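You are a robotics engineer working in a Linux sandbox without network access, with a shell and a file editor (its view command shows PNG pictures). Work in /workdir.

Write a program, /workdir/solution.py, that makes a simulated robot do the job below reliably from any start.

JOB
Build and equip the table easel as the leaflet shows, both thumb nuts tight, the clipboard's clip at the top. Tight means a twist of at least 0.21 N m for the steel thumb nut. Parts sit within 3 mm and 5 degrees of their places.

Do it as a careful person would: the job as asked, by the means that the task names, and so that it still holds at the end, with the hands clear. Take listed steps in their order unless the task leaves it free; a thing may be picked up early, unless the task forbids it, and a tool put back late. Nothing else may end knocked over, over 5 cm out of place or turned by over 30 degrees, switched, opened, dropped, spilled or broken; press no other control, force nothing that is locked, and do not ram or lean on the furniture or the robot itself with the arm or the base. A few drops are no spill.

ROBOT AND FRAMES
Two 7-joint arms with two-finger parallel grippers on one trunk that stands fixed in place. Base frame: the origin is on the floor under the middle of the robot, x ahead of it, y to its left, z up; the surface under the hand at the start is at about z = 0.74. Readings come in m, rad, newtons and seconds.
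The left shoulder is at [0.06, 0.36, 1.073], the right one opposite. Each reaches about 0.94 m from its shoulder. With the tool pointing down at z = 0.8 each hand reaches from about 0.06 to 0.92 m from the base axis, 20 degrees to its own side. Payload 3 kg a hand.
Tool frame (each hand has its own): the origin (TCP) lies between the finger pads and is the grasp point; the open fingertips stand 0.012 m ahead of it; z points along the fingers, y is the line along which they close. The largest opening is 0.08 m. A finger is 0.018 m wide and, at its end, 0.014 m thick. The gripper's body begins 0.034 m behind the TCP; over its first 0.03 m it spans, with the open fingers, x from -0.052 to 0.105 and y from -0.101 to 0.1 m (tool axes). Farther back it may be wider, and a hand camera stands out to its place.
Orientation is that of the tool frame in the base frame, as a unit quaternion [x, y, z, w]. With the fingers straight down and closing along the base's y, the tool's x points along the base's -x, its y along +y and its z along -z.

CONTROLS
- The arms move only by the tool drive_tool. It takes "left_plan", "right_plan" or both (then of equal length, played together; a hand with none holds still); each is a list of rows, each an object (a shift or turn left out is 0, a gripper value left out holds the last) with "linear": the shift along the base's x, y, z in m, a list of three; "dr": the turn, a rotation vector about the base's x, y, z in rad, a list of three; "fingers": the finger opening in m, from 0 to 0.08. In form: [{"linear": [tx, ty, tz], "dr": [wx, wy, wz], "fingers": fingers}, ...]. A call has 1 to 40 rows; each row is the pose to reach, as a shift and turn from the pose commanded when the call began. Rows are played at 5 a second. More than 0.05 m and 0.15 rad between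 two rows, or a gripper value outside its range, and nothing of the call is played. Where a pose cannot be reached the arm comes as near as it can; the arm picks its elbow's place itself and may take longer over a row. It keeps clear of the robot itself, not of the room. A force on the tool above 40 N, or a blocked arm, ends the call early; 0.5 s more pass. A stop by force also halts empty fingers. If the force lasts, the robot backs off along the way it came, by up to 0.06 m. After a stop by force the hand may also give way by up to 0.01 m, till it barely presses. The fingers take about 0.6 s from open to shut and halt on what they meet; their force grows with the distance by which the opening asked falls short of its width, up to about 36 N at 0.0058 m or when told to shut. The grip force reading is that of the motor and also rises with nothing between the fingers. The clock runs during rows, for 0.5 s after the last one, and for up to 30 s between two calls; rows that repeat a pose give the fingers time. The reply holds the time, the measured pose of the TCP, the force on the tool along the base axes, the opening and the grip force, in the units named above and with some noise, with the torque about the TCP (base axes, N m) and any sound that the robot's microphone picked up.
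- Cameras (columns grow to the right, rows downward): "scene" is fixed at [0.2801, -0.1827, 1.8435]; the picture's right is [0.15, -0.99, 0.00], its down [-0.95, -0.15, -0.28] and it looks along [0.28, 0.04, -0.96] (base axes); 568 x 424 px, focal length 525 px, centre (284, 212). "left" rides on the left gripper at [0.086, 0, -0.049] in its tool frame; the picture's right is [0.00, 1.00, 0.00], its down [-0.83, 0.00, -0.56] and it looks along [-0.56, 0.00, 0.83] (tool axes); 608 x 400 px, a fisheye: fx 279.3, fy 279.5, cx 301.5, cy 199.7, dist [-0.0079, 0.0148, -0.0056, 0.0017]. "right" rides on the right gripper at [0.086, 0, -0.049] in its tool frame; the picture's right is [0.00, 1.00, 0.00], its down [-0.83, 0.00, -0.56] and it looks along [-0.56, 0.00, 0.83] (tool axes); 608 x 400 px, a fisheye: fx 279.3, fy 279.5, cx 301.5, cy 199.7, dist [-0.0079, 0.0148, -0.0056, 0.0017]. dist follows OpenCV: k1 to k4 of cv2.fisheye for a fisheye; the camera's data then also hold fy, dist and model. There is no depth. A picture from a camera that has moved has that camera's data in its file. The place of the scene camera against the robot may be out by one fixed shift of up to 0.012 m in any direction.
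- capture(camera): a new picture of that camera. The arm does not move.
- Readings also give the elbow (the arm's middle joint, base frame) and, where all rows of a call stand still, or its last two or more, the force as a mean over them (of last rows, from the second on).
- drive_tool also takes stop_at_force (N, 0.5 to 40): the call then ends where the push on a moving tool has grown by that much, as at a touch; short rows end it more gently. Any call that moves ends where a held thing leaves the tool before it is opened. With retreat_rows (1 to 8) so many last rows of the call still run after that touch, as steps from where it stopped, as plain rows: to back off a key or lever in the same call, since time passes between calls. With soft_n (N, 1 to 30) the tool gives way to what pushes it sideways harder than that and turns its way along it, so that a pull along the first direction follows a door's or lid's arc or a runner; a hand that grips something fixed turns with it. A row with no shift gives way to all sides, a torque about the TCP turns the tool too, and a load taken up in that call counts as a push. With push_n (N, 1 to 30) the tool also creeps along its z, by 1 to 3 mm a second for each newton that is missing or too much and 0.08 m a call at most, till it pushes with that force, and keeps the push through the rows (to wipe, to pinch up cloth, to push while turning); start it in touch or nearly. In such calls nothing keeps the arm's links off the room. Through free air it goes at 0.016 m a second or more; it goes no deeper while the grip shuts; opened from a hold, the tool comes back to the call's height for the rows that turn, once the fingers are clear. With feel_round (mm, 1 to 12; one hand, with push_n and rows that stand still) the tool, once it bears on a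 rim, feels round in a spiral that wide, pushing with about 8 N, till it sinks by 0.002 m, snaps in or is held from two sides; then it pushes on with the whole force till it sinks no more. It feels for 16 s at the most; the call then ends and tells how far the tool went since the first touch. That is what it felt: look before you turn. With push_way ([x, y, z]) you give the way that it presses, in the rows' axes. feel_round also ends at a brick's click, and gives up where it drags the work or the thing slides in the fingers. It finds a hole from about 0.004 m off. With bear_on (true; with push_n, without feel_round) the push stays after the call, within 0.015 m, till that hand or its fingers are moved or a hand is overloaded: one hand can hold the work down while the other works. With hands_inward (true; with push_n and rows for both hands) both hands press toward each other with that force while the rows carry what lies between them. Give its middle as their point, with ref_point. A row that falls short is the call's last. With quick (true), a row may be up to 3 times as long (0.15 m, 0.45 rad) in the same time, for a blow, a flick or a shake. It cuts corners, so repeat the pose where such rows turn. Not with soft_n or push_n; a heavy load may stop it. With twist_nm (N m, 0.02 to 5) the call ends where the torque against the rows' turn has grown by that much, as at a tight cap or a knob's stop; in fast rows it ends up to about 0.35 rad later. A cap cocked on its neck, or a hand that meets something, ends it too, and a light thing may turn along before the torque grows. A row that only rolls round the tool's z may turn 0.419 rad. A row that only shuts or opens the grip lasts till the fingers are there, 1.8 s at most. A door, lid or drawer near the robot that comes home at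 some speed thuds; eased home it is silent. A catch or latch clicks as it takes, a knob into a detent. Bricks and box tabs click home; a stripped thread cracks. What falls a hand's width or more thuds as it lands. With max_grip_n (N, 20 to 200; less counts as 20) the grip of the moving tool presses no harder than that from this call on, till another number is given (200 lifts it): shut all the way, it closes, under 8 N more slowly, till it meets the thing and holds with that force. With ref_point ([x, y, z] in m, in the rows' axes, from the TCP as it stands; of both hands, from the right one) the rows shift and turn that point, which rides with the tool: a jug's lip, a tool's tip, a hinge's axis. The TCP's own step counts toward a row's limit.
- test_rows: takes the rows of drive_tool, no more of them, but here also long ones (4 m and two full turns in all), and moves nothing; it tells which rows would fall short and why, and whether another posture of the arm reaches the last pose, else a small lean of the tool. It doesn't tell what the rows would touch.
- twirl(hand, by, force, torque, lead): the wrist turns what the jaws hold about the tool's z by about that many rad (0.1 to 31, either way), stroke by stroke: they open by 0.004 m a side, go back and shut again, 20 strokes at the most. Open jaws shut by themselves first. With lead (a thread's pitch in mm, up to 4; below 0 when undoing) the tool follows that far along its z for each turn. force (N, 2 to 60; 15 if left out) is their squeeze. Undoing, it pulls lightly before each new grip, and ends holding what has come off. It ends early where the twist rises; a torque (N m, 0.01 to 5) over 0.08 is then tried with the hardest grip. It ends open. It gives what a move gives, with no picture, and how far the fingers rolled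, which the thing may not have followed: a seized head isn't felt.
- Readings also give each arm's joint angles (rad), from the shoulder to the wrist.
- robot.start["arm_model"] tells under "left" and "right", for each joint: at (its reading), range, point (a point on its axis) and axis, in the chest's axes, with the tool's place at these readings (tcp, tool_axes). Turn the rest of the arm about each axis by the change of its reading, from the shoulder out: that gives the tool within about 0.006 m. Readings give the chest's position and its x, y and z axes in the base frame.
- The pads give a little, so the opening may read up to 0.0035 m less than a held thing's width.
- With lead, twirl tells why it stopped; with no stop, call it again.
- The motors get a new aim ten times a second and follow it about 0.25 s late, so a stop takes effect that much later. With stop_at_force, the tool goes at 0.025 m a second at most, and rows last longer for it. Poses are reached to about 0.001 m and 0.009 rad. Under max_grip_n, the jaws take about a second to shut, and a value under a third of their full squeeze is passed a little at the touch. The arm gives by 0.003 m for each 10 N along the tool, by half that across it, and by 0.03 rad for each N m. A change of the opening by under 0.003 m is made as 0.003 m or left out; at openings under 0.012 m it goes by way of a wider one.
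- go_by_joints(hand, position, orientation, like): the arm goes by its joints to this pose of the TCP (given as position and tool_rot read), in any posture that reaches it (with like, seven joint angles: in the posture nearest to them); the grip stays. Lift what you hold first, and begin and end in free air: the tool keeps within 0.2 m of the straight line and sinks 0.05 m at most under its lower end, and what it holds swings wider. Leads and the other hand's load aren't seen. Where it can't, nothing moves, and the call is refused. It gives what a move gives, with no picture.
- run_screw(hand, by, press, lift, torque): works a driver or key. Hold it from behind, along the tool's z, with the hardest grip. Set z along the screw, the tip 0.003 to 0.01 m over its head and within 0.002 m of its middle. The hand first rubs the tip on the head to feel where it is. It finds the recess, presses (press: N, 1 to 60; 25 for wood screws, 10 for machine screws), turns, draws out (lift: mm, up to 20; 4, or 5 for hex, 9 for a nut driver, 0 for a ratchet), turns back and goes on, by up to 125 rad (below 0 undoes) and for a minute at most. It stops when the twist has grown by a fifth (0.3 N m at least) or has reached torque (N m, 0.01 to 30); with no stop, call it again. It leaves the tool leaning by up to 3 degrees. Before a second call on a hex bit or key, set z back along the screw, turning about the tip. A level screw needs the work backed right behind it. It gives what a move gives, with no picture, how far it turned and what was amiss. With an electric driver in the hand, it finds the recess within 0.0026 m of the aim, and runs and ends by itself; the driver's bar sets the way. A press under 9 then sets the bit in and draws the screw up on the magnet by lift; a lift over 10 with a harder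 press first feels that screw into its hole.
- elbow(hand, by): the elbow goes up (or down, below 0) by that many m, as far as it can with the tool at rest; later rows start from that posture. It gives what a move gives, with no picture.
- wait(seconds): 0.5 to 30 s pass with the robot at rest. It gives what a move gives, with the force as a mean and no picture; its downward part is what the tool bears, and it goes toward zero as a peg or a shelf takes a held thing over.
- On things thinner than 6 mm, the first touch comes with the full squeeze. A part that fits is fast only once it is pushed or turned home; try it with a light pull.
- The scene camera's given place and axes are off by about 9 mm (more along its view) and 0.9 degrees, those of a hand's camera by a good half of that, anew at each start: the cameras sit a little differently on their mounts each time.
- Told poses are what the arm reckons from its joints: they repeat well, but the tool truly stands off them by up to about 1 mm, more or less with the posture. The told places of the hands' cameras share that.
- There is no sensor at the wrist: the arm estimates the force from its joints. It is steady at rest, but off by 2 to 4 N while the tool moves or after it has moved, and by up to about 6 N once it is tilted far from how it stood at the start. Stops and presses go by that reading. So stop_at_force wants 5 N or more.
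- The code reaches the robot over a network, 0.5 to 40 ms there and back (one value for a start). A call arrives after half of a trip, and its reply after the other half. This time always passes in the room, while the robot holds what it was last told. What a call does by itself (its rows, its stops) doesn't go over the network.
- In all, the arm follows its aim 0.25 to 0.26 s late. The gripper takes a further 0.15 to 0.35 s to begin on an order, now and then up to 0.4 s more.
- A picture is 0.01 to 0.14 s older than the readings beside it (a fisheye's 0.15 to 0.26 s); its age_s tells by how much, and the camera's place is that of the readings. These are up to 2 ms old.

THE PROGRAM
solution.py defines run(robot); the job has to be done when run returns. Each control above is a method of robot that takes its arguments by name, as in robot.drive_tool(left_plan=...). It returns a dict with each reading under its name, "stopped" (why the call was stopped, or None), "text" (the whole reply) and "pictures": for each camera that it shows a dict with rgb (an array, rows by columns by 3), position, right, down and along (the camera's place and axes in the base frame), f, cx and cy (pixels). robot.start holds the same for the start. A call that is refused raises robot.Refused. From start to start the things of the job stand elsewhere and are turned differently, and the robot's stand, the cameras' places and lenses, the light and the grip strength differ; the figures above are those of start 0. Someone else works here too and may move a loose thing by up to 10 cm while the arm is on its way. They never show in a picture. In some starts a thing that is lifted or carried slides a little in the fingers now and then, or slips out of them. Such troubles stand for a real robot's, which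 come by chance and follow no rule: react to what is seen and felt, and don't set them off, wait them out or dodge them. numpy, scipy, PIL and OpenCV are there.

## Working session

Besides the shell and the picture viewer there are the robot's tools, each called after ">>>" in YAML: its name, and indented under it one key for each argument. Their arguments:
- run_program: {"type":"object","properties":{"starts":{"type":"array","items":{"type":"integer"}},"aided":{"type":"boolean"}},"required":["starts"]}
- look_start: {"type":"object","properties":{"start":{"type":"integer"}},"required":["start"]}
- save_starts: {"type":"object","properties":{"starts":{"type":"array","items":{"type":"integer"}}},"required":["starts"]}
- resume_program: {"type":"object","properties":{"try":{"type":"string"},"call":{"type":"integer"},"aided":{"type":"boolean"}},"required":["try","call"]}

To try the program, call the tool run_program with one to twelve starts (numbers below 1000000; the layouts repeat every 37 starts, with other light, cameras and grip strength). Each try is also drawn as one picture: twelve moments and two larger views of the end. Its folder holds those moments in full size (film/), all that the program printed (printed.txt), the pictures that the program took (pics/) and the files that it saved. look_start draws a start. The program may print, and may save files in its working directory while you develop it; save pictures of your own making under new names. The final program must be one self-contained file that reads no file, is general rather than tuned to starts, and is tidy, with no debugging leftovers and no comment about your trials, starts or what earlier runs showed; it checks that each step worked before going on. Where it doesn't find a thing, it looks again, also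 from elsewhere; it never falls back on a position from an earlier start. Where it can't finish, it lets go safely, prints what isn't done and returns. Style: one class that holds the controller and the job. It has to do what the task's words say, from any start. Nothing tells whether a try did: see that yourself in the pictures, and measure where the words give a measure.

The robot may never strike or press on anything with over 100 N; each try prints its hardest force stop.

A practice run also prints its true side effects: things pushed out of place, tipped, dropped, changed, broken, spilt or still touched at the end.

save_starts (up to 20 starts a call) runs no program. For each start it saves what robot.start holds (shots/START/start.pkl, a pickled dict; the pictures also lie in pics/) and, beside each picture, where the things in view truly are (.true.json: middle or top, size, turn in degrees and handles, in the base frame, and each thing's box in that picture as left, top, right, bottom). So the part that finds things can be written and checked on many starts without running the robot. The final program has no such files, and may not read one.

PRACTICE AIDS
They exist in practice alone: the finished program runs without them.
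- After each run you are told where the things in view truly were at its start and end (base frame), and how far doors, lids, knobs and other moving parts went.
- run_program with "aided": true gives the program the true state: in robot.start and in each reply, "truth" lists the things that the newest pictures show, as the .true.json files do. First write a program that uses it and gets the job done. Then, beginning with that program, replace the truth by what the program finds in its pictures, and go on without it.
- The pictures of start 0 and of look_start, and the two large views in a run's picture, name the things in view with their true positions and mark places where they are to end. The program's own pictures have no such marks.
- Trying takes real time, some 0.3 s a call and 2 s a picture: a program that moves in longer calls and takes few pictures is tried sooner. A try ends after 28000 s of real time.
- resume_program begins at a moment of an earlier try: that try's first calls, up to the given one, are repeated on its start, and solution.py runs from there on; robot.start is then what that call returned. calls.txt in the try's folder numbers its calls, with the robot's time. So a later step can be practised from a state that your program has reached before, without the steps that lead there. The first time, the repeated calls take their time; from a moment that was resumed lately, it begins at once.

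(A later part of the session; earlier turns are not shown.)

```bash
cd /workdir && cat src/a_geom.py src/b_parts.py
```

```text
"""Builds and equips the table easel of the leaflet.

Parts are located by fitting their edge models to the hand cameras' pictures.  Before each
joint the held part and its seat are measured in the same picture, then the part is lowered
under a force limit and the result is checked.  Lengths are in metres, poses are 4 x 4 matrices.
"""
import itertools
from types import SimpleNamespace as Record

import cv2
import numpy as np
from numpy.linalg import inv, norm
from scipy import ndimage
from scipy.spatial import ConvexHull
from scipy.spatial.transform import Rotation

MM = 0.001
DEG = np.pi / 180
UP = np.array([0.0, 0.0, 1.0])
LABELS = itertools.count()


# ---------------------------------------------------------------- poses

def pose(position=(0, 0, 0), rotation=None):
    T = np.eye(4)
    T[:3, 3] = position
    if rotation is not None:
        T[:3, :3] = rotation
    return T


def shift(x=0.0, y=0.0, z=0.0):
    return pose((x, y, z))


def turn(x=0.0, y=0.0, z=0.0):
    """The pose that turns by a rotation vector."""
    return pose(rotation=Rotation.from_rotvec((x, y, z)).as_matrix())


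def twist(six):
    return shift(*six[:3]) @ turn(*six[3:])


def untwist(T):
    return np.r_[T[:3, 3], Rotation.from_matrix(T[:3, :3]).as_rotvec()]


def apply(T, points):
    return np.asarray(points) @ T[:3, :3].T + T[:3, 3]


def about(point, T):
    """The motion T, carried out about a point."""
    return pose(point) @ T @ pose(-np.asarray(point))


def unit(v):
    return v / (norm(v, axis=-1, keepdims=True) + 1e-12)


def yaw_of(T):
    return np.arctan2(T[1, 0], T[0, 0])


def angle_between(a, b):
    return np.arctan2(norm(np.cross(a, b)), np.dot(a, b))


def align(a, b):
    """The shortest turn that takes the direction a to b."""
    return turn(*unit(np.cross(a, b)) * angle_between(a, b))


def levelled(T):
    return pose(T[:3, 3]) @ turn(z=yaw_of(T))


def wrap(angle):
    return (angle + np.pi) % (2 * np.pi) - np.pi


# ---------------------------------------------------------------- shapes

def hull(corners):
    """A convex solid: its corners, and its faces as rows (outward normal, offset)."""
    corners = np.asarray(corners, float)
    faces = np.unique(ConvexHull(corners).equations.round(7), axis=0)
    middle = (corners.min(0) + corners.max(0)) / 2
    return Record(corners=corners, faces=faces, middle=middle, radius=norm(corners - middle, axis=1).max())


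def box(xs, ys, zs):
    """A box from its limits in millimetres."""
    return hull([(x * MM, y * MM, z * MM) for x in xs for y in ys for z in zs])


def ring_points(radius, z, count, centre=(0, 0)):
    a = (np.arange(count) + 0.5) * 2 * np.pi / count
    return np.c_[centre[0] + radius * np.cos(a), centre[1] + radius * np.sin(a), np.full(count, z)] * MM


def cylinder(radius, zs, centre=(0, 0)):
    return hull(np.vstack([ring_points(radius, z, 16, centre) for z in zs]))


def moved(T, solids):
    out = []
    for s in solids:
        normals = s.faces[:, :3] @ T[:3, :3].T
        faces = np.c_[normals, s.faces[:, 3] - normals @ T[:3, 3]]
        out.append(Record(corners=apply(T, s.corners), faces=faces, middle=apply(T, s.middle), radius=s.radius))
    return out


def line(a, b, pitch=4.0, dark=(0, 0, 0)):
    """Samples of a straight edge given in millimetres: rows (point, tangent, way to its darker side, label)."""
    a, b = np.array(a, float), np.array(b, float)
    count = max(2, int(round(norm(b - a) / pitch)))
    margin = min(0.25, 1.5 / norm(b - a))
    points = a + np.linspace(margin, 1 - margin, count)[:, None] * (b - a)
    return np.c_[points * MM, np.tile([*unit(b - a), *dark, next(LABELS)], (count, 1))]


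def outline(corners, pitch=4.0, dark=0):
    """Samples of a closed polygon; dark is 1 where it is darker inside, -1 where outside."""
    corners = np.array(corners, float)
    rows = []
    for a, b in zip(corners, np.roll(corners, -1, 0)):
        rows.append(line(a, b, pitch, unit(corners.mean(0) - (a + b) / 2) * dark))
    return np.vstack(rows)


def rectangle(xs, ys, z, pitch=4.0, dark=0):
    return outline([(xs[0], ys[0], z), (xs[1], ys[0], z), (xs[1], ys[1], z), (xs[0], ys[1], z)], pitch, dark)


def box_edges(xs, ys, zs, pitch=4.0):
    uprights = [line((x, y, zs[0]), (x, y, zs[1]), pitch) for x in xs for y in ys]
    return np.vstack([rectangle(xs, ys, z, pitch) for z in zs] + uprights)


def circle(radius, z, count, centre=(0, 0), dark=0):
    outward = ring_points(1 / MM, 0, count)
    return np.c_[ring_points(radius, z, count, centre), np.cross(UP, outward), -dark * outward, np.full(count, next(LABELS))]


def moved_edges(T, edges):
    return np.c_[apply(T, edges[:, :3]), edges[:, 3:6] @ T[:3, :3].T, edges[:, 6:9] @ T[:3, :3].T, edges[:, 9]]


def shape(solids, edges, rods=()):
    """A model: convex solids, edge samples and rods (frame, radius, z from, z to), seen by their flanks."""
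    return Record(solids=list(solids), edges=np.vstack(edges), rods=list(rods))


def joined(*placed):
    """One model from pairs of pose and model."""
    return shape([s for T, m in placed for s in moved(T, m.solids)],
                 [moved_edges(T, m.edges) + np.r_[np.zeros(9), i / len(placed)] for i, (T, m) in enumerate(placed)],
                 [(T @ rod[0], *rod[1:]) for T, m in placed for rod in m.rods])


def flanks(rod, eye):
    """The two outlines of a rod as seen from a point."""
    frame, radius, z0, z1 = rod
    x, y, _ = apply(inv(frame), eye) / MM
    spread = np.arccos(min(1.0, radius / (np.hypot(x, y) + 1e-9)))
    rows = []
    for a in np.arctan2(y, x) + np.array([-spread, spread]):
        foot = radius * np.cos(a), radius * np.sin(a)
        rows.append(line((*foot, z0), (*foot, z1), 2.0))
    return moved_edges(frame, np.vstack(rows))


def first_hit(eye, ways, solids, grow=0.0):
    """How far each ray from the eye goes till it meets one of the solids, grown by a margin, and which one."""
    depth, index = np.full(len(ways), np.inf), np.full(len(ways), -1)
    for i, s in enumerate(solids):
        towards = s.middle - eye
        near = np.flatnonzero(towards @ towards - np.maximum(ways @ towards, 0) ** 2 < (s.radius + 3 * MM) ** 2)
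        if len(near):
            rate = s.faces[:, :3] @ ways[near].T
            rate[np.abs(rate) < 1e-12] = 1e-12
            t = (grow - s.faces[:, 3] - s.faces[:, :3] @ eye)[:, None] / rate
            enter = np.where(rate < 0, t, 0).max(0).clip(0)
            met = enter < np.minimum(np.where(rate > 0, t, np.inf).min(0), depth[near])
            depth[near[met]], index[near[met]] = enter[met], i
    return depth, index


def hidden(eye, points, solids, grow):
    """Which points the solids, grown by a margin, hide from the eye."""
    return first_hit(eye, unit(points - eye), solids, grow)[0] < norm(points - eye, axis=1)


def clearance(points, solids, limit=0.03):
    """The least distance from the points to the solids (below zero inside one), up to a limit."""
    least = limit
    for s in solids:
        near = points[np.sum((points - s.middle) ** 2, 1) < (s.radius + max(least, 0)) ** 2]
        if len(near):
            least = min(least, (near @ s.faces[:, :3].T + s.faces[:, 3]).max(1).min())
    return least


def distance(model, T, solids, limit=0.012):
    """The least distance between a model at a pose and the solids, up to a limit."""
    corners = apply(inv(T), np.vstack([s.corners for s in solids]))
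    return min(clearance(apply(T, model.edges[:, :3]), solids, limit), clearance(corners, model.solids, limit))
# ---------------------------------------------------------------- the kit
# The plate's frame lies on its top in the middle of the easel, x to the rear.  The parts' own
# frames lie in the middle of their undersides.  Figures in this section are millimetres.

SLOPE = 20 * DEG
MAT, TABLE = -16.0, -25.0
STUD_X, STUD_Y, STUD_TOP = 103.0, 35.0, 44.5
DOWELS = (-84.1, -23.9, 38.1)


def place(x=0.0, y=0.0, z=0.0, yaw=0.0):
    return shift(x * MM, y * MM, z * MM) @ turn(z=yaw * DEG)


def on_slope(x):
    """The frame on a cheek's sloping edge."""
    return place(x, 0, 26.6 + (x + 98) * np.tan(SLOPE)) @ turn(y=-SLOPE)


def plate_shape():
    edges = [box_edges((-112, 124.6), (-198, 122), (MAT, 0), 6), circle(15.3, 20, 24, (80, -164))]
    edges += [rectangle((-70.6, 70.6), (y - 6.6, y + 6.6), 0, dark=1) for y in (-70, 70)]
    edges += [circle(26, 0, 36, (x, -164), dark=1) for x in (-78, -2)]
    solids = [box((-112, 124.6), (-198, 122), (MAT, 0)), cylinder(15.3, (0, 20), (80, -164))]
    solids += [cylinder(3, (0, STUD_TOP), (STUD_X, y)) for y in (-STUD_Y, STUD_Y)]
    rods = [(place(STUD_X, y), 2.9, 0, STUD_TOP - 3) for y in (-STUD_Y, STUD_Y)]
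    return shape(solids, edges, rods + [(place(80, -164), 15.3, 0, 18)])


def cheek_shape():
    ridge = [(x, on_slope(x)[2, 3] / MM) for x in (-99, 58.5)]
    profile = [(-70, 0), (-99, 0), *ridge, (58.5, 15.7), (120.5, 15.7), (120.5, 0), (70, 0)]
    edges = [line((a[0], y, a[1]), (b[0], y, b[1])) for a, b in zip(profile, profile[1:]) for y in (-6, 6)]
    edges += [line((x, -6, z), (x, 6, z), 3) for x, z in profile[1:-1]]
    solids = [hull([(x * MM, y * MM, z * MM) for x, z in [(-99, 0), *ridge, (58.5, 0)] for y in (-6, 6)]),
              box((58.5, 120.5), (-6, 6), (0, 15.7)), box((-70, 70), (-6, 6), (-11, 0))]
    for x in DOWELS:
        solids += moved(on_slope(x), [cylinder(3, (0, 7.5))])
        edges.append(moved_edges(on_slope(x), circle(2.8, 7.5, 12)))
    return shape(solids, edges, [(on_slope(x), 3, -0.5, 6.5) for x in DOWELS])


def strip_shape(width, length, height, holes):
    limits = (-width / 2, width / 2), (-length / 2, length / 2), (0, height)
    bores = [circle(radius, height, 12, (0, side * y), dark=1) for y, radius in holes for side in (-1, 1)]
    return shape([box(*limits)], [box_edges(*limits, 6)] + bores)


def ledge_shape():
    profile = [(-7.5, 10), (16, 10), (16, 0), (-16, 0), (-16, 28), (-7.5, 28)]
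    edges = [line((x, -120, z), (x, 120, z), 6) for x, z in profile]
    edges += [outline([(x, y, z) for x, z in profile]) for y in (-120, 120)]
    edges += [circle(3.6, 10, 12, (0, y), dark=1) for y in (-70, 70)]
    return shape([box((-16, 16), (-120, 120), (0, 10)), box((-16, -7.5), (-120, 120), (10, 28))], edges)


def clipboard_shape():
    board = (-70, 70), (-95, 95), (0, 4.8)
    clip = (48.9, 68.2), (-24, 24), (4.8, 7.8)
    handle = (53.5, 63), (-14.5, 14.5), (7.8, 23.6)
    paper = rectangle((-65.4, 63.5), (-90.5, 90.5), 4.8, 6, dark=-1)
    return shape([box(*board), box(*clip), box(*handle)],
                 [box_edges(*board, 6), paper, rectangle(*clip[:2], 7.8, 3), box_edges(*handle, 3)])


def ring_shape(radius, bore, height, dark=0):
    return shape([cylinder(radius, (0, height))],
                 [circle(radius, height, 28), circle(radius, 0, 28), circle(bore, height, 16, dark=dark)],
                 [(np.eye(4), radius, 0, height)])


def nut_shape():
    return shape([cylinder(13.8, (5.3, 16)), cylinder(8, (0, 5.3))],
                 [circle(13.7, 16, 28), circle(13.7, 5.3, 28), circle(3.1, 16, 12, dark=1), circle(8, 0, 16)],
                 [(np.eye(4), 13.7, 5.3, 16)])


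def peg_shape():
    head = hull(np.vstack([ring_points(6.8, 9, 16), ring_points(6.8, 24.5, 16), ring_points(4, 28, 16)]))
    return shape([head, cylinder(3, (0, 9))], [circle(4, 28, 12), circle(6.8, 9, 16)],
                 [(np.eye(4), 6.8, 9, 24.5), (np.eye(4), 3, 0, 9)])


def cup_shape():
    body = hull(np.vstack([ring_points(22, 0, 16), ring_points(25, 4, 16), ring_points(25, 46, 16)]))
    return shape([body], [circle(25, 46, 40), circle(22, 46, 40)], [(np.eye(4), 25, 5, 46)])


def stand_shape():
    """The mat with its rails, holders and peg block, in the frame that the plate has at first."""
    boxes = [((-210, 130), (-487, 412), (TABLE, MAT)), ((-190, -160), (-212, -122), (MAT, -2))]
    boxes += [((-100, 125), (y - 5, y + 5), (MAT, -6)) for y in (232, 322)]
    boxes += [((x - 16, x + 16), (-430, -262), (MAT, 0)) for x in (-155, -85)]
    boxes += [((-20, 110), (-447, -267), (MAT, -6))]
    bores = [circle(3.7, -2, 12, (-175, y), dark=1) for y in (-142, -192)]
    return shape([box(*b) for b in boxes], [box_edges(*b, 8) for b in boxes] + bores)


PLATE, STAND = plate_shape(), stand_shape()
TABLE_TOP = box((-255, 600), (-700, 900), (TABLE - 40, TABLE))
LEAFLET = joined((place(z=TABLE + 6) @ turn(y=30 * DEG),
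                  shape([box((0, 30), (-210, 210), (-6, 297))], [outline([(0, -210, 0), (0, 210, 0), (0, 210, 297), (0, -210, 297)], 8)])))
SHAPES = {"cheek": cheek_shape(), "bar": strip_shape(24, 170, 12, [(35, 3.8)]), "washer": ring_shape(11, 3.35, 5, 1),
          "nut": nut_shape(), "slat": strip_shape(28, 240, 10, [(70, 3.6), (107, 3.4)]), "ledge": ledge_shape(),
          "peg": peg_shape(), "clipboard": clipboard_shape(), "tape": ring_shape(27, 16, 19),
          "yellow cup": cup_shape(), "blue cup": cup_shape(), "leaflet": LEAFLET}
RACKED = [("cheek", place(-85, -346, 0, -90)), ("cheek", place(-155, -346, 0, -90)), ("bar", place(-80, 277, -6)),
          ("slat", place(-20, 277, -6)), ("slat", place(41, 277, -6)), ("ledge", place(105, 277, -6)),
          ("clipboard", place(45, -357, -6))]
```

```bash
cd /workdir && cat src/c_vision.py src/c_vision2.py
```

```text
# ---------------------------------------------------------------- pictures

FISHEYE_RADIUS = 305
PIXEL_NOISE = 0.5
VIEW_ERROR = 0.7 * MM
EDGE_ERROR = 0.2 * MM


def make_view(picture):
    """A picture with its camera; T is the camera's pose as told."""
    u, _, v = np.linalg.svd(np.array([picture["right"], picture["down"], picture["along"]], float).T)
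    image = cv2.GaussianBlur(np.asarray(picture["rgb"], np.float32), (0, 0), 0.6)
    return Record(image=image, T=pose(picture["position"], u @ v), dist=picture.get("dist"),
                  f=np.array([picture["f"], picture.get("fy", picture["f"])]),
                  c=np.array([picture["cx"], picture["cy"]]), blinds=[])


def project(view, points):
    d = (np.asarray(points) - view.T[:3, 3]) @ view.T[:3, :3]
    if view.dist is None:
        return d[..., :2] / np.maximum(d[..., 2:], 1e-6) * view.f + view.c
    r = np.hypot(d[..., 0], d[..., 1]) + 1e-12
    theta = np.arctan2(r, d[..., 2])
    bent = theta * np.polyval([*view.dist[::-1], 1], np.minimum(theta, 1.5) ** 2)
    return d[..., :2] * (bent / r)[..., None] * view.f + view.c


def rays(view, pixels):
    m = (np.asarray(pixels, float) - view.c) / view.f
    if view.dist is None:
        d = np.concatenate([m, np.ones_like(m[..., :1])], -1)
    else:
        bent = theta = norm(m, axis=-1) + 1e-12
        for _ in range(5):
            theta = bent / np.polyval([*view.dist[::-1], 1], theta ** 2)
        d = np.concatenate([m * (np.sin(theta) / bent)[..., None], np.cos(theta)[..., None]], -1)
    return unit(d @ view.T[:3, :3].T)


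def at_height(view, pixels, z):
    d = rays(view, pixels)
    return view.T[:3, 3] + d * ((z - view.T[2, 3]) / np.minimum(d[..., 2], -1e-6))[..., None]


def in_frame(view, pixels, margin=4):
    height, width = view.image.shape[:2]
    ok = np.all((pixels >= margin) & (pixels <= np.array([width, height]) - 1 - margin), -1)
    if view.dist is not None:
        ok &= norm(pixels - view.c, axis=-1) < FISHEYE_RADIUS - margin
    return ok


def sample(image, pixels):
    """The image's values at sub-pixel places."""
    flat = np.asarray(pixels, np.float32).reshape(-1, 2)
    padded = np.zeros((-(-len(flat) // 512) * 512 or 512, 2), np.float32)
    padded[:len(flat)] = flat
    values = cv2.remap(image, padded.reshape(-1, 512, 2), None, cv2.INTER_LINEAR)
    return values.reshape(-1, *image.shape[2:])[:len(flat)].reshape(*np.shape(pixels)[:-1], *image.shape[2:])


def visible_edges(view, model, T, others=(), margin=4):
    """The model's edge samples that the view shows, in the view's frame of reference."""
    eye = view.T[:3, 3]
    local_eye = apply(inv(T), eye)
    edges = np.vstack([model.edges] + [flanks(rod, local_eye) for rod in model.rods])
    edges = edges[in_frame(view, project(view, apply(T, edges[:, :3])), margin)]
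    edges = moved_edges(T, edges[~hidden(local_eye, edges[:, :3], model.solids, -0.15 * MM)])
    edges = edges[~hidden(eye, edges[:, :3], view.blinds, 1.0 * MM)]
    return edges[~hidden(eye, edges[:, :3], others, 0.8 * MM)]


def edge_normals(view, edges):
    """Pixels of edge samples, the unit normals there and the sign of the expected step in brightness."""
    pixels = project(view, edges[:, :3])
    along = unit(project(view, edges[:, :3] + 1e-5 * edges[:, 3:6]) - pixels)
    normals = along[:, ::-1] * (1, -1)
    darker = np.sum((project(view, edges[:, :3] + 1e-5 * edges[:, 6:9]) - pixels) * normals, 1)
    return pixels, normals, -np.sign(darker.round(9))


def contrast(before, after, sign):
    """The size of a step between two colours (nil against the expected sign), and the level to weigh it by."""
    step = after - before
    grey = step.mean(-1)
    size = np.sqrt(grey ** 2 + 2 * np.sum((step - grey[..., None]) ** 2, -1))
    return size * (grey * sign >= 0), 0.5 * (after + before).mean(-1) + 40


def measure_edges(view, edges, reach):
    """Finds each edge sample within some pixels along its normal.

    Gives the points, how a shift of each moves it along that normal, the offsets found and weights.
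    """
    pixels, normals, sign = edge_normals(view, edges)
    steps = np.arange(-np.ceil(reach) - 1.5, np.ceil(reach) + 1.6, 0.5)
    spots = pixels[:, None] + steps[:, None] * normals[:, None]
    sideways = (normals[:, ::-1] * (1, -1))[:, None]
    profile = sum(sample(view.image, spots + k * sideways) for k in (-1, 0, 1)) / 3
    size, level = contrast(profile[:, :-4], profile[:, 4:], sign[:, None])
    a, b, c = size[:, :-2], size[:, 1:-1], size[:, 2:]
    strength = b / level[:, 1:-1] * ((b >= a) & (b > c))
    where = steps[3:-3]
    best = np.argmax(np.sqrt(strength) * np.exp(-0.5 * (where / reach) ** 2), 1)
    a, b, c, strength = (v[np.arange(len(best)), best] for v in (a, b, c, strength))
    offsets = where[best] + np.clip(0.25 * (c - a) / np.maximum(2 * b - a - c, 1e-9), -0.5, 0.5)
    weights = np.clip((strength - 0.025) / 0.1, 0, 1)
    points = edges[:, :3]
    slopes = np.stack([np.sum((project(view, points + 1e-6 * axis) - pixels) * normals, 1) for axis in np.eye(3)], 1)
    return points, slopes / 1e-6, offsets, weights


def jacobian(points, slopes, T):
    """How the edge offsets change with a twist in the frame T."""
    return np.c_[slopes @ T[:3, :3], np.cross(points - T[:3, 3], slopes) @ T[:3, :3]]


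def solve(J, offsets, weights, error, spread, scale):
    """A robust least-squares step, with a prior that the sum of error and step be within the spread."""
    step = np.zeros(len(spread))
    for k in range(6):
        w = weights / (1 + ((offsets - J @ step) / (scale * max(1, 3 - k))) ** 2) / PIXEL_NOISE ** 2
        H = (J * spread).T @ (J * spread * w[:, None]) + np.eye(len(spread))
        step = spread * np.linalg.solve(H, (J * spread).T @ (w * offsets) - error / spread)
    return step, np.sqrt(np.diag(inv(H))) * spread


def in_units(spread):
    """A spread given in millimetres and degrees, in metres and radians."""
    return np.maximum(np.array(spread, float), 1e-4) * np.repeat([MM, DEG], 3)


def fit(views, model, T, spread, others=(), reaches=(5, 3, 2, 1.5), prior=None):
    """Refines a pose on the model's edges, each of which may be a little off.

    The spread is the prior's, in mm and degrees about the model's axes.  The pose is that which the
    first view sees; the other views may be a little out of place.
    """
    prior = T if prior is None else prior
    spread = np.r_[in_units(spread), np.full(3 * len(views) - 3, VIEW_ERROR)]
    slips = np.zeros((len(views), 3))
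    result = Record(T=T, support=0.0, count=0, doubt=spread[:6])
    for reach in reaches:
        rows = []
        for i, view in enumerate(views):
            seen_at = pose(slips[i]) @ T
            edges = visible_edges(view, model, seen_at, others)
            if len(edges):
                points, slopes, offsets, weights = measure_edges(view, edges, reach)
                J = np.c_[jacobian(points, slopes, seen_at), np.kron(np.eye(len(views))[i, 1:], slopes)]
                rows.append((J, offsets, weights, norm(slopes, axis=1), edges[:, 9] + 1j * i))
        if not rows:
            return result
        J, offsets, weights, scales, labels = (np.concatenate(column) for column in zip(*rows))
        own = (labels[:, None] == np.unique(labels)) * scales[:, None]
        error = np.r_[untwist(inv(prior) @ T), slips[1:].ravel(), np.zeros(own.shape[1])]
        step, doubt = solve(np.c_[J, own], offsets, weights, error, np.r_[spread, np.full(own.shape[1], EDGE_ERROR)], max(0.4, reach / 4))
        step = step[:len(spread)]
        T = T @ twist(step[:6])
        slips[1:] += step[6:].reshape(-1, 3)
        agree = (np.abs(offsets - J @ step) < np.hypot(0.7, 1.5 * EDGE_ERROR * scales)) * np.minimum(1, 3 * weights)
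        result = Record(T=T, support=agree.mean(), count=agree.sum(), doubt=doubt[:6])
    return result


def grid(*axes):
    """All combinations of the values given for each coordinate."""
    return np.stack(np.meshgrid(*axes, indexing="ij"), -1).reshape(-1, len(axes))


def steps(limit, pitch):
    return np.arange(-round(limit / pitch), round(limit / pitch) + 1) * pitch


def search(views, model, poses, shifts, others=(), width=1.5, keep=3):
    """Tries each pose with each shift and gives those whose edges stand out most."""
    found = []
    for T in poses:
        total, count = np.zeros(len(shifts)), 0
        for view in views:
            edges = visible_edges(view, model, T, others)
            edges = edges[::1 + len(edges) // 150]
            if len(edges):
                _, normals, sign = edge_normals(view, edges)
                pixels = project(view, edges[:, :3] + shifts[:, None])
                size, level = contrast(*(sample(view.image, pixels + k * width * normals) for k in (-1, 1)), sign)
                total += np.tanh(size / level / 0.25).sum(1)
                count += len(edges)
        found.append((total.max() / (count + 5), pose(shifts[total.argmax()]) @ T))
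    return [T for _, T in sorted(found, key=lambda item: -item[0])[:keep]]


def best_fit(views, model, poses, spread, others=(), reaches=(3, 2, 1.5)):
    return max((fit(views, model, T, spread, others, reaches) for T in poses), key=lambda result: result.support)


def plan_picture(view, xs, ys, z):
    """The view's colours on a level grid, and where they are valid."""
    points = grid(xs, ys, [z])
    pixels = project(view, points)
    valid = in_frame(view, pixels) & ~hidden(view.T[:3, 3], points, view.blinds, 2 * MM)
    return sample(view.image, pixels).reshape(len(xs), len(ys), 3), valid.reshape(len(xs), len(ys))


def plate_guess(views, z):
    """The middle of the bluest-green patch of the plate's size."""
    pitch = 8 * MM
    xs, ys = np.arange(0.35, 1.1, pitch), np.arange(-0.6, 0.5, pitch)
    total = np.zeros((len(xs), len(ys)))
    for view in views:
        colours, valid = plan_picture(view, xs, ys, z)
        red, green, blue = np.moveaxis(np.log(colours + 10), -1, 0)
        teal = (green + blue) / 2 - red
        total += np.clip(teal - np.median(teal[valid]), -0.2, 0.4) * valid
    total = cv2.blur(total, (round(0.32 / pitch), round(0.236 / pitch)))
    i, j = np.unravel_index(total.argmax(), total.shape)
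    return shift(xs[i], ys[j], z) @ place(-6, 38)


def calibrate(views, T, others):
    """Finds the camera's place on its hand from the fingertips and the plate, whose pose T is refined with it."""
    spread = np.concatenate([in_units((6, 6, 6, 0.7, 0.7, 0.7)), in_units((20, 20, 10, 0.05, 0.05, 3))]
                            + [in_units((0.6, 0.6, 0.6, 0.06, 0.06, 0.06))] * len(views))
    mount = inv(views[0].tool) @ views[0].T
    x = np.zeros(len(spread))
    for reach in (8, 6, 4, 3, 2, 1.5):
        rows, plate = [], T @ twist(x[6:12])
        for i, view in enumerate(views):
            own = slice(12 + 6 * i, 18 + 6 * i)
            view.T = view.tool @ mount @ twist(x[:6])
            points, slopes, offsets, weights = measure_edges(view, moved_edges(view.tool, FINGERTIPS.edges), reach / 2 + 1)
            J = np.zeros((len(points), len(x)))
            J[:, :6] = -jacobian(points, slopes, view.T)
            rows.append((J, offsets, weights))
            view.T = view.T @ twist(x[own])
            points, slopes, offsets, weights = measure_edges(view, visible_edges(view, PLATE, plate, others), reach)
            J = np.zeros((len(points), len(x)))
            J[:, :6] = J[:, own] = -jacobian(points, slopes, view.T)
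            J[:, 6:12] = jacobian(points, slopes, plate)
            rows.append((J, offsets, weights))
        J, offsets, weights = (np.concatenate(column) for column in zip(*rows))
        step, _ = solve(J, offsets, weights, x, spread, max(0.4, reach / 4))
        x += step
    return Record(mount=mount @ twist(x[:6]), T=T @ twist(x[6:12]), support=np.mean(np.abs(offsets - J @ step) < 0.8))
# ---------------------------------------------------------------- loose parts

# Colours as log(red / green) and log(blue / green) against the mat's, and how far they may stray.
TINTS = {"washer": (-0.11, 0.19, 0.1), "nut": (-0.11, 0.19, 0.14), "peg": (0.68, 0.02, 0.36), "tape": (-0.39, -0.02, 0.15),
         "yellow cup": (0.11, -0.9, 0.42), "blue cup": (-0.5, 0.66, 0.3)}
ROUND, CUPS = set(TINTS), ("yellow cup", "blue cup")


def middle_of(kind):
    corners = np.vstack([s.corners for s in SHAPES[kind].solids])
    return (corners.min(0) + corners.max(0)) / 2


def floor_under(point, solids, above=0.2):
    """The height of the first solid below a point that is raised by so much."""
    return point[2] + above - first_hit(point + above * UP, -UP[None], solids)[0][0]


def strange_patches(view, solids, kinds):
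    """Patches that have the colour of one of the kinds and not that of the solid which should be seen there.

    The first solid is the mat.
    """
    height, width = view.image.shape[:2]
    pixels = grid(np.arange(0, height, 2), np.arange(0, width, 2))[:, ::-1]
    ways = rays(view, pixels)
    depth, index = first_hit(view.T[:3, 3], ways, solids)
    valid = in_frame(view, pixels) & (depth < 0.45) & np.isinf(first_hit(view.T[:3, 3], ways, view.blinds, 2 * MM)[0])
    red, green, blue = np.log(view.image[::2, ::2] + 8).transpose(2, 0, 1)
    glare = green - cv2.medianBlur((green * 40).astype(np.uint8), 31) / 40
    colours = np.stack([red - green, blue - green, 0.2 * glare], -1).reshape(-1, 3)
    mat = valid & (index == 0)
    colours[:, :2] -= np.median(colours[mat, :2], 0) if mat.sum() > 500 else (0.19, -0.34)
    strange = np.zeros(len(pixels), np.float32)
    for i in np.unique(index[valid]):
        here = valid & (index == i)
        strange[here] = norm(colours[here] - np.median(colours[here], 0), axis=1)
    strange = cv2.morphologyEx(strange.reshape(green.shape), cv2.MORPH_OPEN, np.ones((3, 3))).ravel() > 0.06
    patches = []
    for kind in kinds:
        mask = strange & (norm(colours[:, :2] - TINTS[kind][:2], axis=1) < TINTS[kind][2])
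        mask = cv2.morphologyEx(mask.reshape(green.shape).astype(np.uint8), cv2.MORPH_CLOSE, np.ones((3, 3)))
        count, labels = cv2.connectedComponents(mask)
        usual = (SHAPES[kind].solids[0].radius * 1.4) ** 2
        for label in range(1, count):
            here = (labels.ravel() == label) & valid
            area = np.sum((2 * depth[here] / view.f[0]) ** 2)
            if 0.2 < area / usual < 6:
                way = unit(ways[here].mean(0))
                level = np.median(view.T[2, 3] + depth[here] * ways[here, 2]) + min(middle_of(kind)[2], 20 * MM)
                spot = view.T[:3, 3] + way * (level - view.T[2, 3]) / min(way[2], -0.1)
                patches.append(Record(kind=kind, spot=spot, view=view, odds=abs(np.log(area / usual)) + 3 * np.median(depth[here])))
    return patches


def resting(kind, rotation, spot, floor):
    """The pose of a part that is turned so, has its middle over the spot and touches the floor."""
    T = pose(spot) @ rotation @ pose(-middle_of(kind))
    return shift(z=floor - min(apply(T, s.corners)[:, 2].min() for s in SHAPES[kind].solids)) @ T


def showing(views, spot, solids):
    """The three nearest of the views that show a spot."""
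    around = [s for s in solids if clearance(spot[None], [s]) > 3 * MM]
    able = [view for view in views if in_frame(view, project(view, spot), 12) and norm(view.T[:3, 3] - spot) < 0.42
            and not hidden(view.T[:3, 3], spot[None], view.blinds + around, 0)[0]]
    return sorted(able, key=lambda view: norm(view.T[:3, 3] - spot))[:3]


def identify(kind, spot, views, solids, may_tilt=True, span=12 * MM):
    """The pose of a round part near a spot: upright, unless it fits clearly better at a tilt."""
    model, near = SHAPES[kind], [s for s in solids if clearance(spot[None], [s], 0.1) < 0.1]
    floors = {round(floor_under(spot + offset, near, 0.02), 3) for offset in grid(*[steps(span, span)] * 2, [0])}
    floors = [z for z in floors if abs(z - spot[2]) < 0.05]
    if not floors or not views:
        return Record(T=pose(spot), support=0.0, count=0)
    shifts = grid(*[steps(span, span / 8)] * 2, [0])
    stands = floors + [z - 9 * MM for z in floors if kind == "peg"]
    poses = search(views, model, [resting(kind, np.eye(4), spot, z) for z in stands], shifts, near)
    upright = best_fit(views, model, poses, (3, 3, 0.7, 0.5, 0.5, 0), near)
    if upright.support > 0.92 or not may_tilt:
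        return upright
    tilts = [turn(z=a) @ turn(y=tilt) for tilt in np.array([15, 35, 55, 72, 90, 125] if kind not in CUPS else [12, 24]) * DEG
             for a in np.linspace(0, 2 * np.pi, int(6 + 12 * np.sin(tilt)), endpoint=False)] + [turn(y=np.pi)] * (kind == "nut")
    shifts = grid(*[steps(span, span / 4)] * 2, steps(3 * MM, 3 * MM))
    poses = search(views, model, [resting(kind, R, spot, min(floors)) for R in tilts], shifts, near, width=2, keep=5)
    tilted = best_fit(views, model, poses + [upright.T], (4, 4, 4, 12, 12, 0), near, (4, 3, 2, 1.5))
    if kind in ("washer", "tape") and tilted.T[2, 2] < 0:
        tilted.T = tilted.T @ overturned(kind)
    return tilted if tilted.support > upright.support + 0.05 else upright


def trace_long_part(thing, views, solids):
    """Fits for a long part that has been shifted or has fallen from where it was last."""
    model, middle = SHAPES[thing.kind], apply(thing.T, middle_of(thing.kind))
    floors = {round(floor_under(point, solids, 0.0), 3) for point in apply(thing.T, model.edges[::12, :3]) + 5 * MM * UP}
    starts = [thing.T] + [resting(thing.kind, turn(z=yaw_of(thing.T)), middle, z) for z in floors if np.isfinite(z)]
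    poses = [about(middle, turn(z=a)) @ T for T in starts for a in steps(36, 3) * DEG]
    poses = search(views, model, poses, grid(*[steps(0.11, 0.004)] * 2, [0]), solids, width=2.5, keep=10)
    return [fit(views, model, T, (6, 6, 6, 8, 8, 4), solids, (8, 6, 4, 3, 2, 1.5)) for T in poses]


def room_around(frame, solids):
    """A function that tells how far points in a frame lie from the solids, as seen from above."""
    free = np.ones((1400, 1400), np.uint8)
    for s in solids:
        corners = apply(inv(frame), s.corners)[:, 1::-1] / MM + 700
        cv2.fillConvexPoly(free, cv2.convexHull(corners.round().astype(np.int32)), 0)
    gaps = cv2.distanceTransform(free, cv2.DIST_L2, 5) * MM
    return lambda points: sample(gaps, points[..., 1::-1] / MM + 700)
```

```bash
cd /workdir && cat src/d_arm.py src/d_grips.py src/d_stances.py
```

```text
# ---------------------------------------------------------------- arms and hands

DOWN = pose(rotation=np.diag([-1.0, 1.0, -1.0]))
OPEN = 0.08
TIP = 12.3


def box_skin(xs, ys, zs, pitch):
    """Points on the faces of a box given in millimetres."""
    points = grid(*(np.linspace(a, b, int(np.ceil((b - a) / pitch)) + 1) for a, b in (xs, ys, zs)))
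    return points[np.any((points == points.min(0)) | (points == points.max(0)), 1)] * MM


def fingertip_shape():
    """The outlines of the black pads of the open hand."""
    lines = [((8.7, 49.4, -4), (8.7, 49.25, 9), (0, -1, 0)), ((8.7, 42.5, 9.9), (8.7, 48.5, 9.9), (0, 0, -1)),
             ((7, 48.2, -5.5), (-7, 48.2, -5.5), (0, -1, 0)), ((-8.7, 40.5, -5.2), (-8.7, 47.5, -5.4), (0, 0, 1)),
             ((-8.7, 39.9, -5), (-8.7, 39.9, 0.5), (0, 1, 0))]
    edges = np.vstack([line(a, b, 1.2, dark) for a, b, dark in lines])
    return shape([], [edges, edges * [*np.tile([1, -1, 1], 3), -1]])


FINGERTIPS = fingertip_shape()
PALM = hull(np.vstack([grid((-20, 20), (-101, 101), [-34]), grid((-28, 28), (-103, 103), (-48, -100))]) * MM)
BODY_SKIN = np.vstack([box_skin((-20, 20), (-101, 101), (-48, -34), 7), box_skin((-31, 31), (-103, 103), (-100, -48), 9),
                       box_skin((-52, -28), (-17, 17), (-75, -40), 8), box_skin((30, 105), (-20, 20), (-78, -34), 8),
                       *(ring_points(52, z, 24) for z in range(-200, -99, 14))])
FINGER_SKIN = np.vstack([box_skin((-9, 9), (0, 14), (-6, 9), 3.6), box_skin((-10, 10), (8, 20), (-15, -8), 5),
                         box_skin((-10.5, 10.5), (12, 26.5), (-34, -17), 5.5)])
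TIP_SKIN = grid(np.linspace(-8.7, 8.7, 5), np.linspace(0, 13, 5), [TIP]) * MM
BALL = unit(grid(*[steps(2, 1)] * 3)[np.abs(grid(*[steps(2, 1)] * 3)).max(1) == 2])


def both_fingers(points, opening):
    points = points + (0, opening / 2, 0)
    return np.vstack([points, points * (1, -1, 1)])


def finger_solids(opening):
    tip = grid((-9, 9), (0, 14), (-6.5, TIP))
    shank = np.vstack([grid((-9, 9), (6, 14), [-5]), grid((-10.5, 10.5), (12, 26.5), (-24, -35))])
    return [hull(half) for corners in (tip, shank) for half in np.split(both_fingers(corners * MM, opening), 2)]


def posture(arm, T):
    """How an arm with its elbow up stands for a tool pose, or for an array of them."""
    def across(v, axis):
        return unit(v - axis * np.sum(v * axis, -1, keepdims=True))

    upper, lower = 0.3266, 0.3928
    axis = T[..., :3, 2]
    flange = T[..., :3, 3] - 0.207 * axis - arm.shoulder
    outward = across(flange * (1, 1, 0), axis)
    for _ in range(5):
        wrist = flange - 0.088 * outward
        stretch = norm(wrist, axis=-1, keepdims=True)
        dip = 0.212 + np.arccos(np.clip((stretch ** 2 + lower ** 2 - upper ** 2) / (2 * stretch * lower), -1, 1))
        forearm = unit(wrist) * np.cos(dip) - across(UP, unit(wrist)) * np.sin(dip)
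        outward = unit(outward + 2 * across(forearm, axis))
    roll = arm.side * np.arctan2(np.sum(np.cross(outward, T[..., :3, 0]) * axis, -1), -np.sum(outward * T[..., :3, 0], -1))
    swivel = np.sum(unit(np.cross(UP, wrist)) * np.cross(outward, axis), -1)
    return Record(wrist=wrist + arm.shoulder, forearm=forearm, stretch=stretch[..., 0], roll=wrap(roll + 0.785),
                  bend=np.arccos(np.sum(forearm * axis, -1)), swivel=np.arccos(np.clip(swivel, -1, 1)))


def strain(arm, T):
    """How near a tool pose takes the arm to its limits: nil well inside them, infinite beyond."""
    p = posture(arm, T)
    shares = np.array([(p.stretch - 0.66) / 0.05, (0.55 - p.bend) / 0.3, (np.abs(p.roll) - 2.0) / 0.6,
                       (p.swivel - 0.9) / 0.7, (0.36 - p.stretch) / 0.08, (-arm.side * T[..., 1, 3] - 0.15) / 0.18])
    return np.where(shares.max(0) > 1, np.inf, np.sum(np.maximum(shares, 0) ** 2, 0))


def arm_skin(arm, T):
    """Points on the hand's body, the wrist and the forearm's end."""
    p = posture(arm, T)
    return np.vstack([apply(T, BODY_SKIN)] + [p.wrist - back * p.forearm + 0.075 * BALL for back in (0, 0.07, 0.14)])


def leeway(arm, T, opening, solids):
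    """What the hand has to spare from the solids, beyond the least that it needs; below zero it would touch."""
    if clearance(apply(T, both_fingers(TIP_SKIN, opening)), solids, MM) < 0.2 * MM:
        return -1.0
    fingers = clearance(apply(T, both_fingers(FINGER_SKIN, opening)), solids, 12 * MM) - 1.2 * MM
    return fingers if fingers < 0 else min(fingers, clearance(arm_skin(arm, T), solids, 14 * MM) - 3 * MM)


def tool_pose(position, axis, heading):
    """The tool pointing along an axis; with the heading nil its camera is on the robot's side."""
    return pose(position) @ align(-UP, axis) @ turn(z=heading) @ DOWN


def heading_of(arm, T):
    """A pose's heading, counted so that the wrist turns between any two headings without meeting its stop."""
    heading = yaw_of(align(T[:3, 2], -UP) @ T @ DOWN)
    return heading + 2 * np.pi * np.round((radial(arm, T[:3, 3]) + arm.side * (posture(arm, T).roll - 0.785) - heading) / (2 * np.pi))


def radial(arm, point):
    return np.arctan2(point[1] - arm.shoulder[1], point[0] - arm.shoulder[0])


def blend(arm, A, B, share, turn_share):
    """The pose a share of the way from A to B, turned by another share; a cup in the hand tilts no more than it must."""
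    a, b = heading_of(arm, A), heading_of(arm, B)
    mean = A + turn_share * (B - A)
    T = tool_pose((A + share * (B - A))[:3, 3], unit(mean[:3, 2]), a + turn_share * (b - a))
    if arm.load and arm.load.kind in CUPS:
        T = about(T[:3, 3], align((T @ arm.load.in_hand)[:3, 2], unit((mean @ arm.load.in_hand)[:3, 2]))) @ T
    return T


def between(arm, A, B, stride, swing=0.13):
    """Poses that lead from A to B, the latter included."""
    angle = abs(heading_of(arm, B) - heading_of(arm, A)) + angle_between(A[:3, 2], B[:3, 2])
    count = np.ceil(max(norm(B[:3, 3] - A[:3, 3]) / stride, angle / swing, 1))
    return [blend(arm, A, B, t, t) for t in np.arange(1, count + 1) / count]


def thinned(poses, stride, swing=0.14):
    """Leaves out the first pose and those that lie on the straight line between their neighbours."""
    kept, skipped = poses[:1], []
    for T, following in zip(poses[1:], poses[2:]):
        chord = (following - kept[-1])[:3, 3]
        skipped.append((T - kept[-1])[:3, 3])
        if (norm(chord) > stride or norm(untwist(following @ inv(kept[-1]))[3:]) > swing
                or norm(np.cross(skipped, unit(chord)), axis=1).max() > 1.5 * MM):
            kept, skipped = kept + [T], []
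    return kept[1:] + poses[-1:]
# ---------------------------------------------------------------- grips and seats

def grips(width, spots, headings, leans=range(-36, 37, 6), force=36, cost=0.0, back=0.0):
    """Tool poses in a part's frame.

    A spot is (x, y, height of the fingertips) in mm; the first is the best.  The TCP stays back from it by so many mm.
    """
    rows = []
    for rank, (x, y, z) in enumerate(spots):
        for heading, lean in grid(headings, leans):
            height = z + (TIP - back) * np.cos(lean * DEG) + 9 * abs(np.sin(lean * DEG))
            rows.append(Record(T=place(x, y, height, heading) @ turn(y=lean * DEG) @ DOWN @ shift(z=-back * MM), force=force,
                               width=width * MM, cost=cost + 0.25 * np.sqrt(rank) + (lean / 24) ** 2))
    return rows


def overturned(kind):
    return about(middle_of(kind), turn(y=np.pi))


ALL_ROUND = np.arange(0, 360, 15)
CHEEK_SPOTS = [(10, 0, 42), (10, 0, 50)]
STRIP_SPOTS = [(0, y, z) for z in (-2, 1) for y in (0, -20, 20, -40, 40)]
NUT_SKEW = grips(26.6, [(0, 0, 0.8)], ALL_ROUND, (-45, 45), back=5)
GRIPS = {"cheek": grips(12, CHEEK_SPOTS, [180]) + grips(12, CHEEK_SPOTS, [0], cost=0.8),
         "bar": grips(24, STRIP_SPOTS, (-90, 90)),
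         "slat": grips(28, STRIP_SPOTS, (-90, 90)),
         "ledge": grips(32, STRIP_SPOTS, (-90, 90)),
         "washer": grips(22, [(0, 0, 0.9)], ALL_ROUND, range(-24, 25, 12)),
         "nut": grips(26.6, [(0, 0, 6.5), (0, 0, 2)], ALL_ROUND, range(-36, 37, 12)) + NUT_SKEW
         + [Record(**{**vars(grip), "T": overturned("nut") @ grip.T}) for grip in NUT_SKEW],
         "peg": grips(13.6, [(0, 0, 12), (0, 0, 16)], ALL_ROUND, range(-36, 37, 12))
         + grips(13.6, [(0, 0, 6)], ALL_ROUND, (-45, 45), back=13),
         "clipboard": grips(9.5, [(58.2, 0, 10)], (-90, 90)) + grips(29, [(58.2, 0, 10)], (0, 180), range(-42, 43, 6), cost=0.5),
         "tape": grips(54, [(0, 0, 3), (0, 0, 8)], ALL_ROUND, range(-24, 25, 12), force=25),
         **{kind: grips(50, [(0, 0, 24), (0, 0, 30)], ALL_ROUND, range(-24, 25, 8), force=20) for kind in CUPS}}
# Poses of the shut fingers on top of a flat part, to drag it.
PRESSES = {"washer": grips(0, [(0, 0, 5)], ALL_ROUND, range(-24, 25, 12)),
           **{kind: grips(0, [(x, y, z) for y in (0, 20, -20, 42, -42)], (0, 180, -12, 168, 12, 192), range(-48, 49, 6))
              for kind, x, z in (("bar", 0, 12), ("slat", 0, 10), ("ledge", 12, 10))}}
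# The plate is held by the wall between its two recesses.
HANDLE, HANDLE_WIDTH = place(-40, -164, TIP - 10, 90) @ DOWN, 26 * MM


def alike(kind):
    """The turns that leave a part as it was."""
    angles = ALL_ROUND if kind in ROUND else (0, 180) if kind in ("bar", "slat") else (0,)
    return [place(yaw=a) for a in angles]


def make_joint(name, kind, seat, entry, hosts=()):
    """A part's place in the plate's frame, how far it sinks in there (mm), and the joints that carry it."""
    return Record(name=name, kind=kind, seat=seat, entry=entry * MM, hosts=hosts)


CHEEKS = ("left cheek", "right cheek")
SIDES = (("left", 1), ("right", -1))
JOINTS = [*(make_joint(f"{name} cheek", "cheek", place(0, 70 * side), 11) for name, side in SIDES),
          make_joint("clamp bar", "bar", place(STUD_X, 0, 16), STUD_TOP - 16),
          *(make_joint(f"{name} washer", "washer", place(STUD_X, STUD_Y * side, 28), STUD_TOP - 28) for name, side in SIDES),
          *(make_joint(f"{name} nut", "nut", place(STUD_X, STUD_Y * side, 39), STUD_TOP - 39) for name, side in SIDES),
          make_joint("middle slat", "slat", on_slope(DOWELS[1]), 7.5, CHEEKS),
          make_joint("top slat", "slat", on_slope(DOWELS[2]), 7.5, CHEEKS),
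          make_joint("ledge", "ledge", on_slope(DOWELS[0]), 7.5, CHEEKS),
          *(make_joint(f"{name} peg", "peg", on_slope(DOWELS[2]) @ place(0, 107 * side, 1), 9, ("top slat",)) for name, side in SIDES),
          make_joint("clipboard", "clipboard", on_slope(DOWELS[0]) @ place(62.5, 0, 10), 18, ("ledge",)),
          make_joint("tape", "tape", place(80, -164), 20),
          make_joint("yellow cup", "yellow cup", place(-2, -164, -12), 12),
          make_joint("blue cup", "blue cup", place(-78, -164, -12), 12)]
NUT_SEAT, NUT_GRIP, PITCH = 33 * MM, 19.5 * MM, 1.0 * MM
NUT_JOINTS = [joint for joint in JOINTS if joint.kind == "nut"]
# ---------------------------------------------------------------- stances of the plate
# Where the studs or the post are out of reach, the plate is slid and turned on the mat for a while.

STANCE_AXES = np.arange(-180, 16, 5), np.arange(-100, 61, 5), np.arange(-5, 91, 2.5)
STANCES = np.array([place(x, y, 0, yaw) for x, y, yaw in grid(*STANCE_AXES)]).reshape(*map(len, STANCE_AXES), 4, 4)
STRIDES = norm(grid(*[(-1, 0, 1)] * 3), axis=1).reshape(3, 3, 3)
PLATE_RIM = rectangle((-112, 124.6), (-198, 122), 0, 8)[:, :3]
# Points of the plate that must stay over the mat, since parts are pressed in there.
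PLATE_LOADS = np.array([(x * MM, y * MM, 0, 1) for x, y in ((STUD_X, STUD_Y), (38, 107), (-50, 0), (-40, -164))])


def stance_of(T):
    return np.r_[T[:2, 3] / MM, yaw_of(T) / DEG]


def nearest_stance(T):
    return tuple(np.abs(axis - value).argmin() for axis, value in zip(STANCE_AXES, stance_of(T)))


def in_plate_way(plates, T, kind):
    """For each pose of the plate, whether a round thing at T is too near it."""
    offset = apply(T, middle_of(kind))[:2] - plates[..., :2, 3]
    local = np.einsum("...ji,...j->...i", plates[..., :2, :2], offset) - PLATE.solids[0].middle[:2]
    outside = np.maximum(np.abs(local) - np.ptp(PLATE_RIM, axis=0)[:2] / 2, 0)
    radius = SHAPES[kind].solids[0].radius if T[2, 2] < 0.99 else np.abs(SHAPES[kind].edges[:, 0]).max()
    return norm(outside, axis=-1) < radius + 7 * MM


def plate_way(cost, goal, start):
    """Poses that lead from the start to a stance, down the slope of the cost and smoothed."""
    padded, cells = np.pad(cost, 1, constant_values=np.inf), [np.array(goal)]
    while cost[tuple(cells[-1])] > 0:
        around = padded[tuple(slice(i, i + 3) for i in cells[-1])] + np.where(STRIDES > 0, STRIDES, np.inf)
        cells.append(cells[-1] + np.unravel_index(around.argmin(), around.shape) - 1)
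    way = np.array([[axis[i] for axis, i in zip(STANCE_AXES, cell)] for cell in cells[::-1]])
    way = np.vstack([stance_of(start), ndimage.uniform_filter1d(way, 3, axis=0, mode="nearest")[1:-1], way[-1]])
    return np.array([place(x, y, 0, yaw) for x, y, yaw in way])
```

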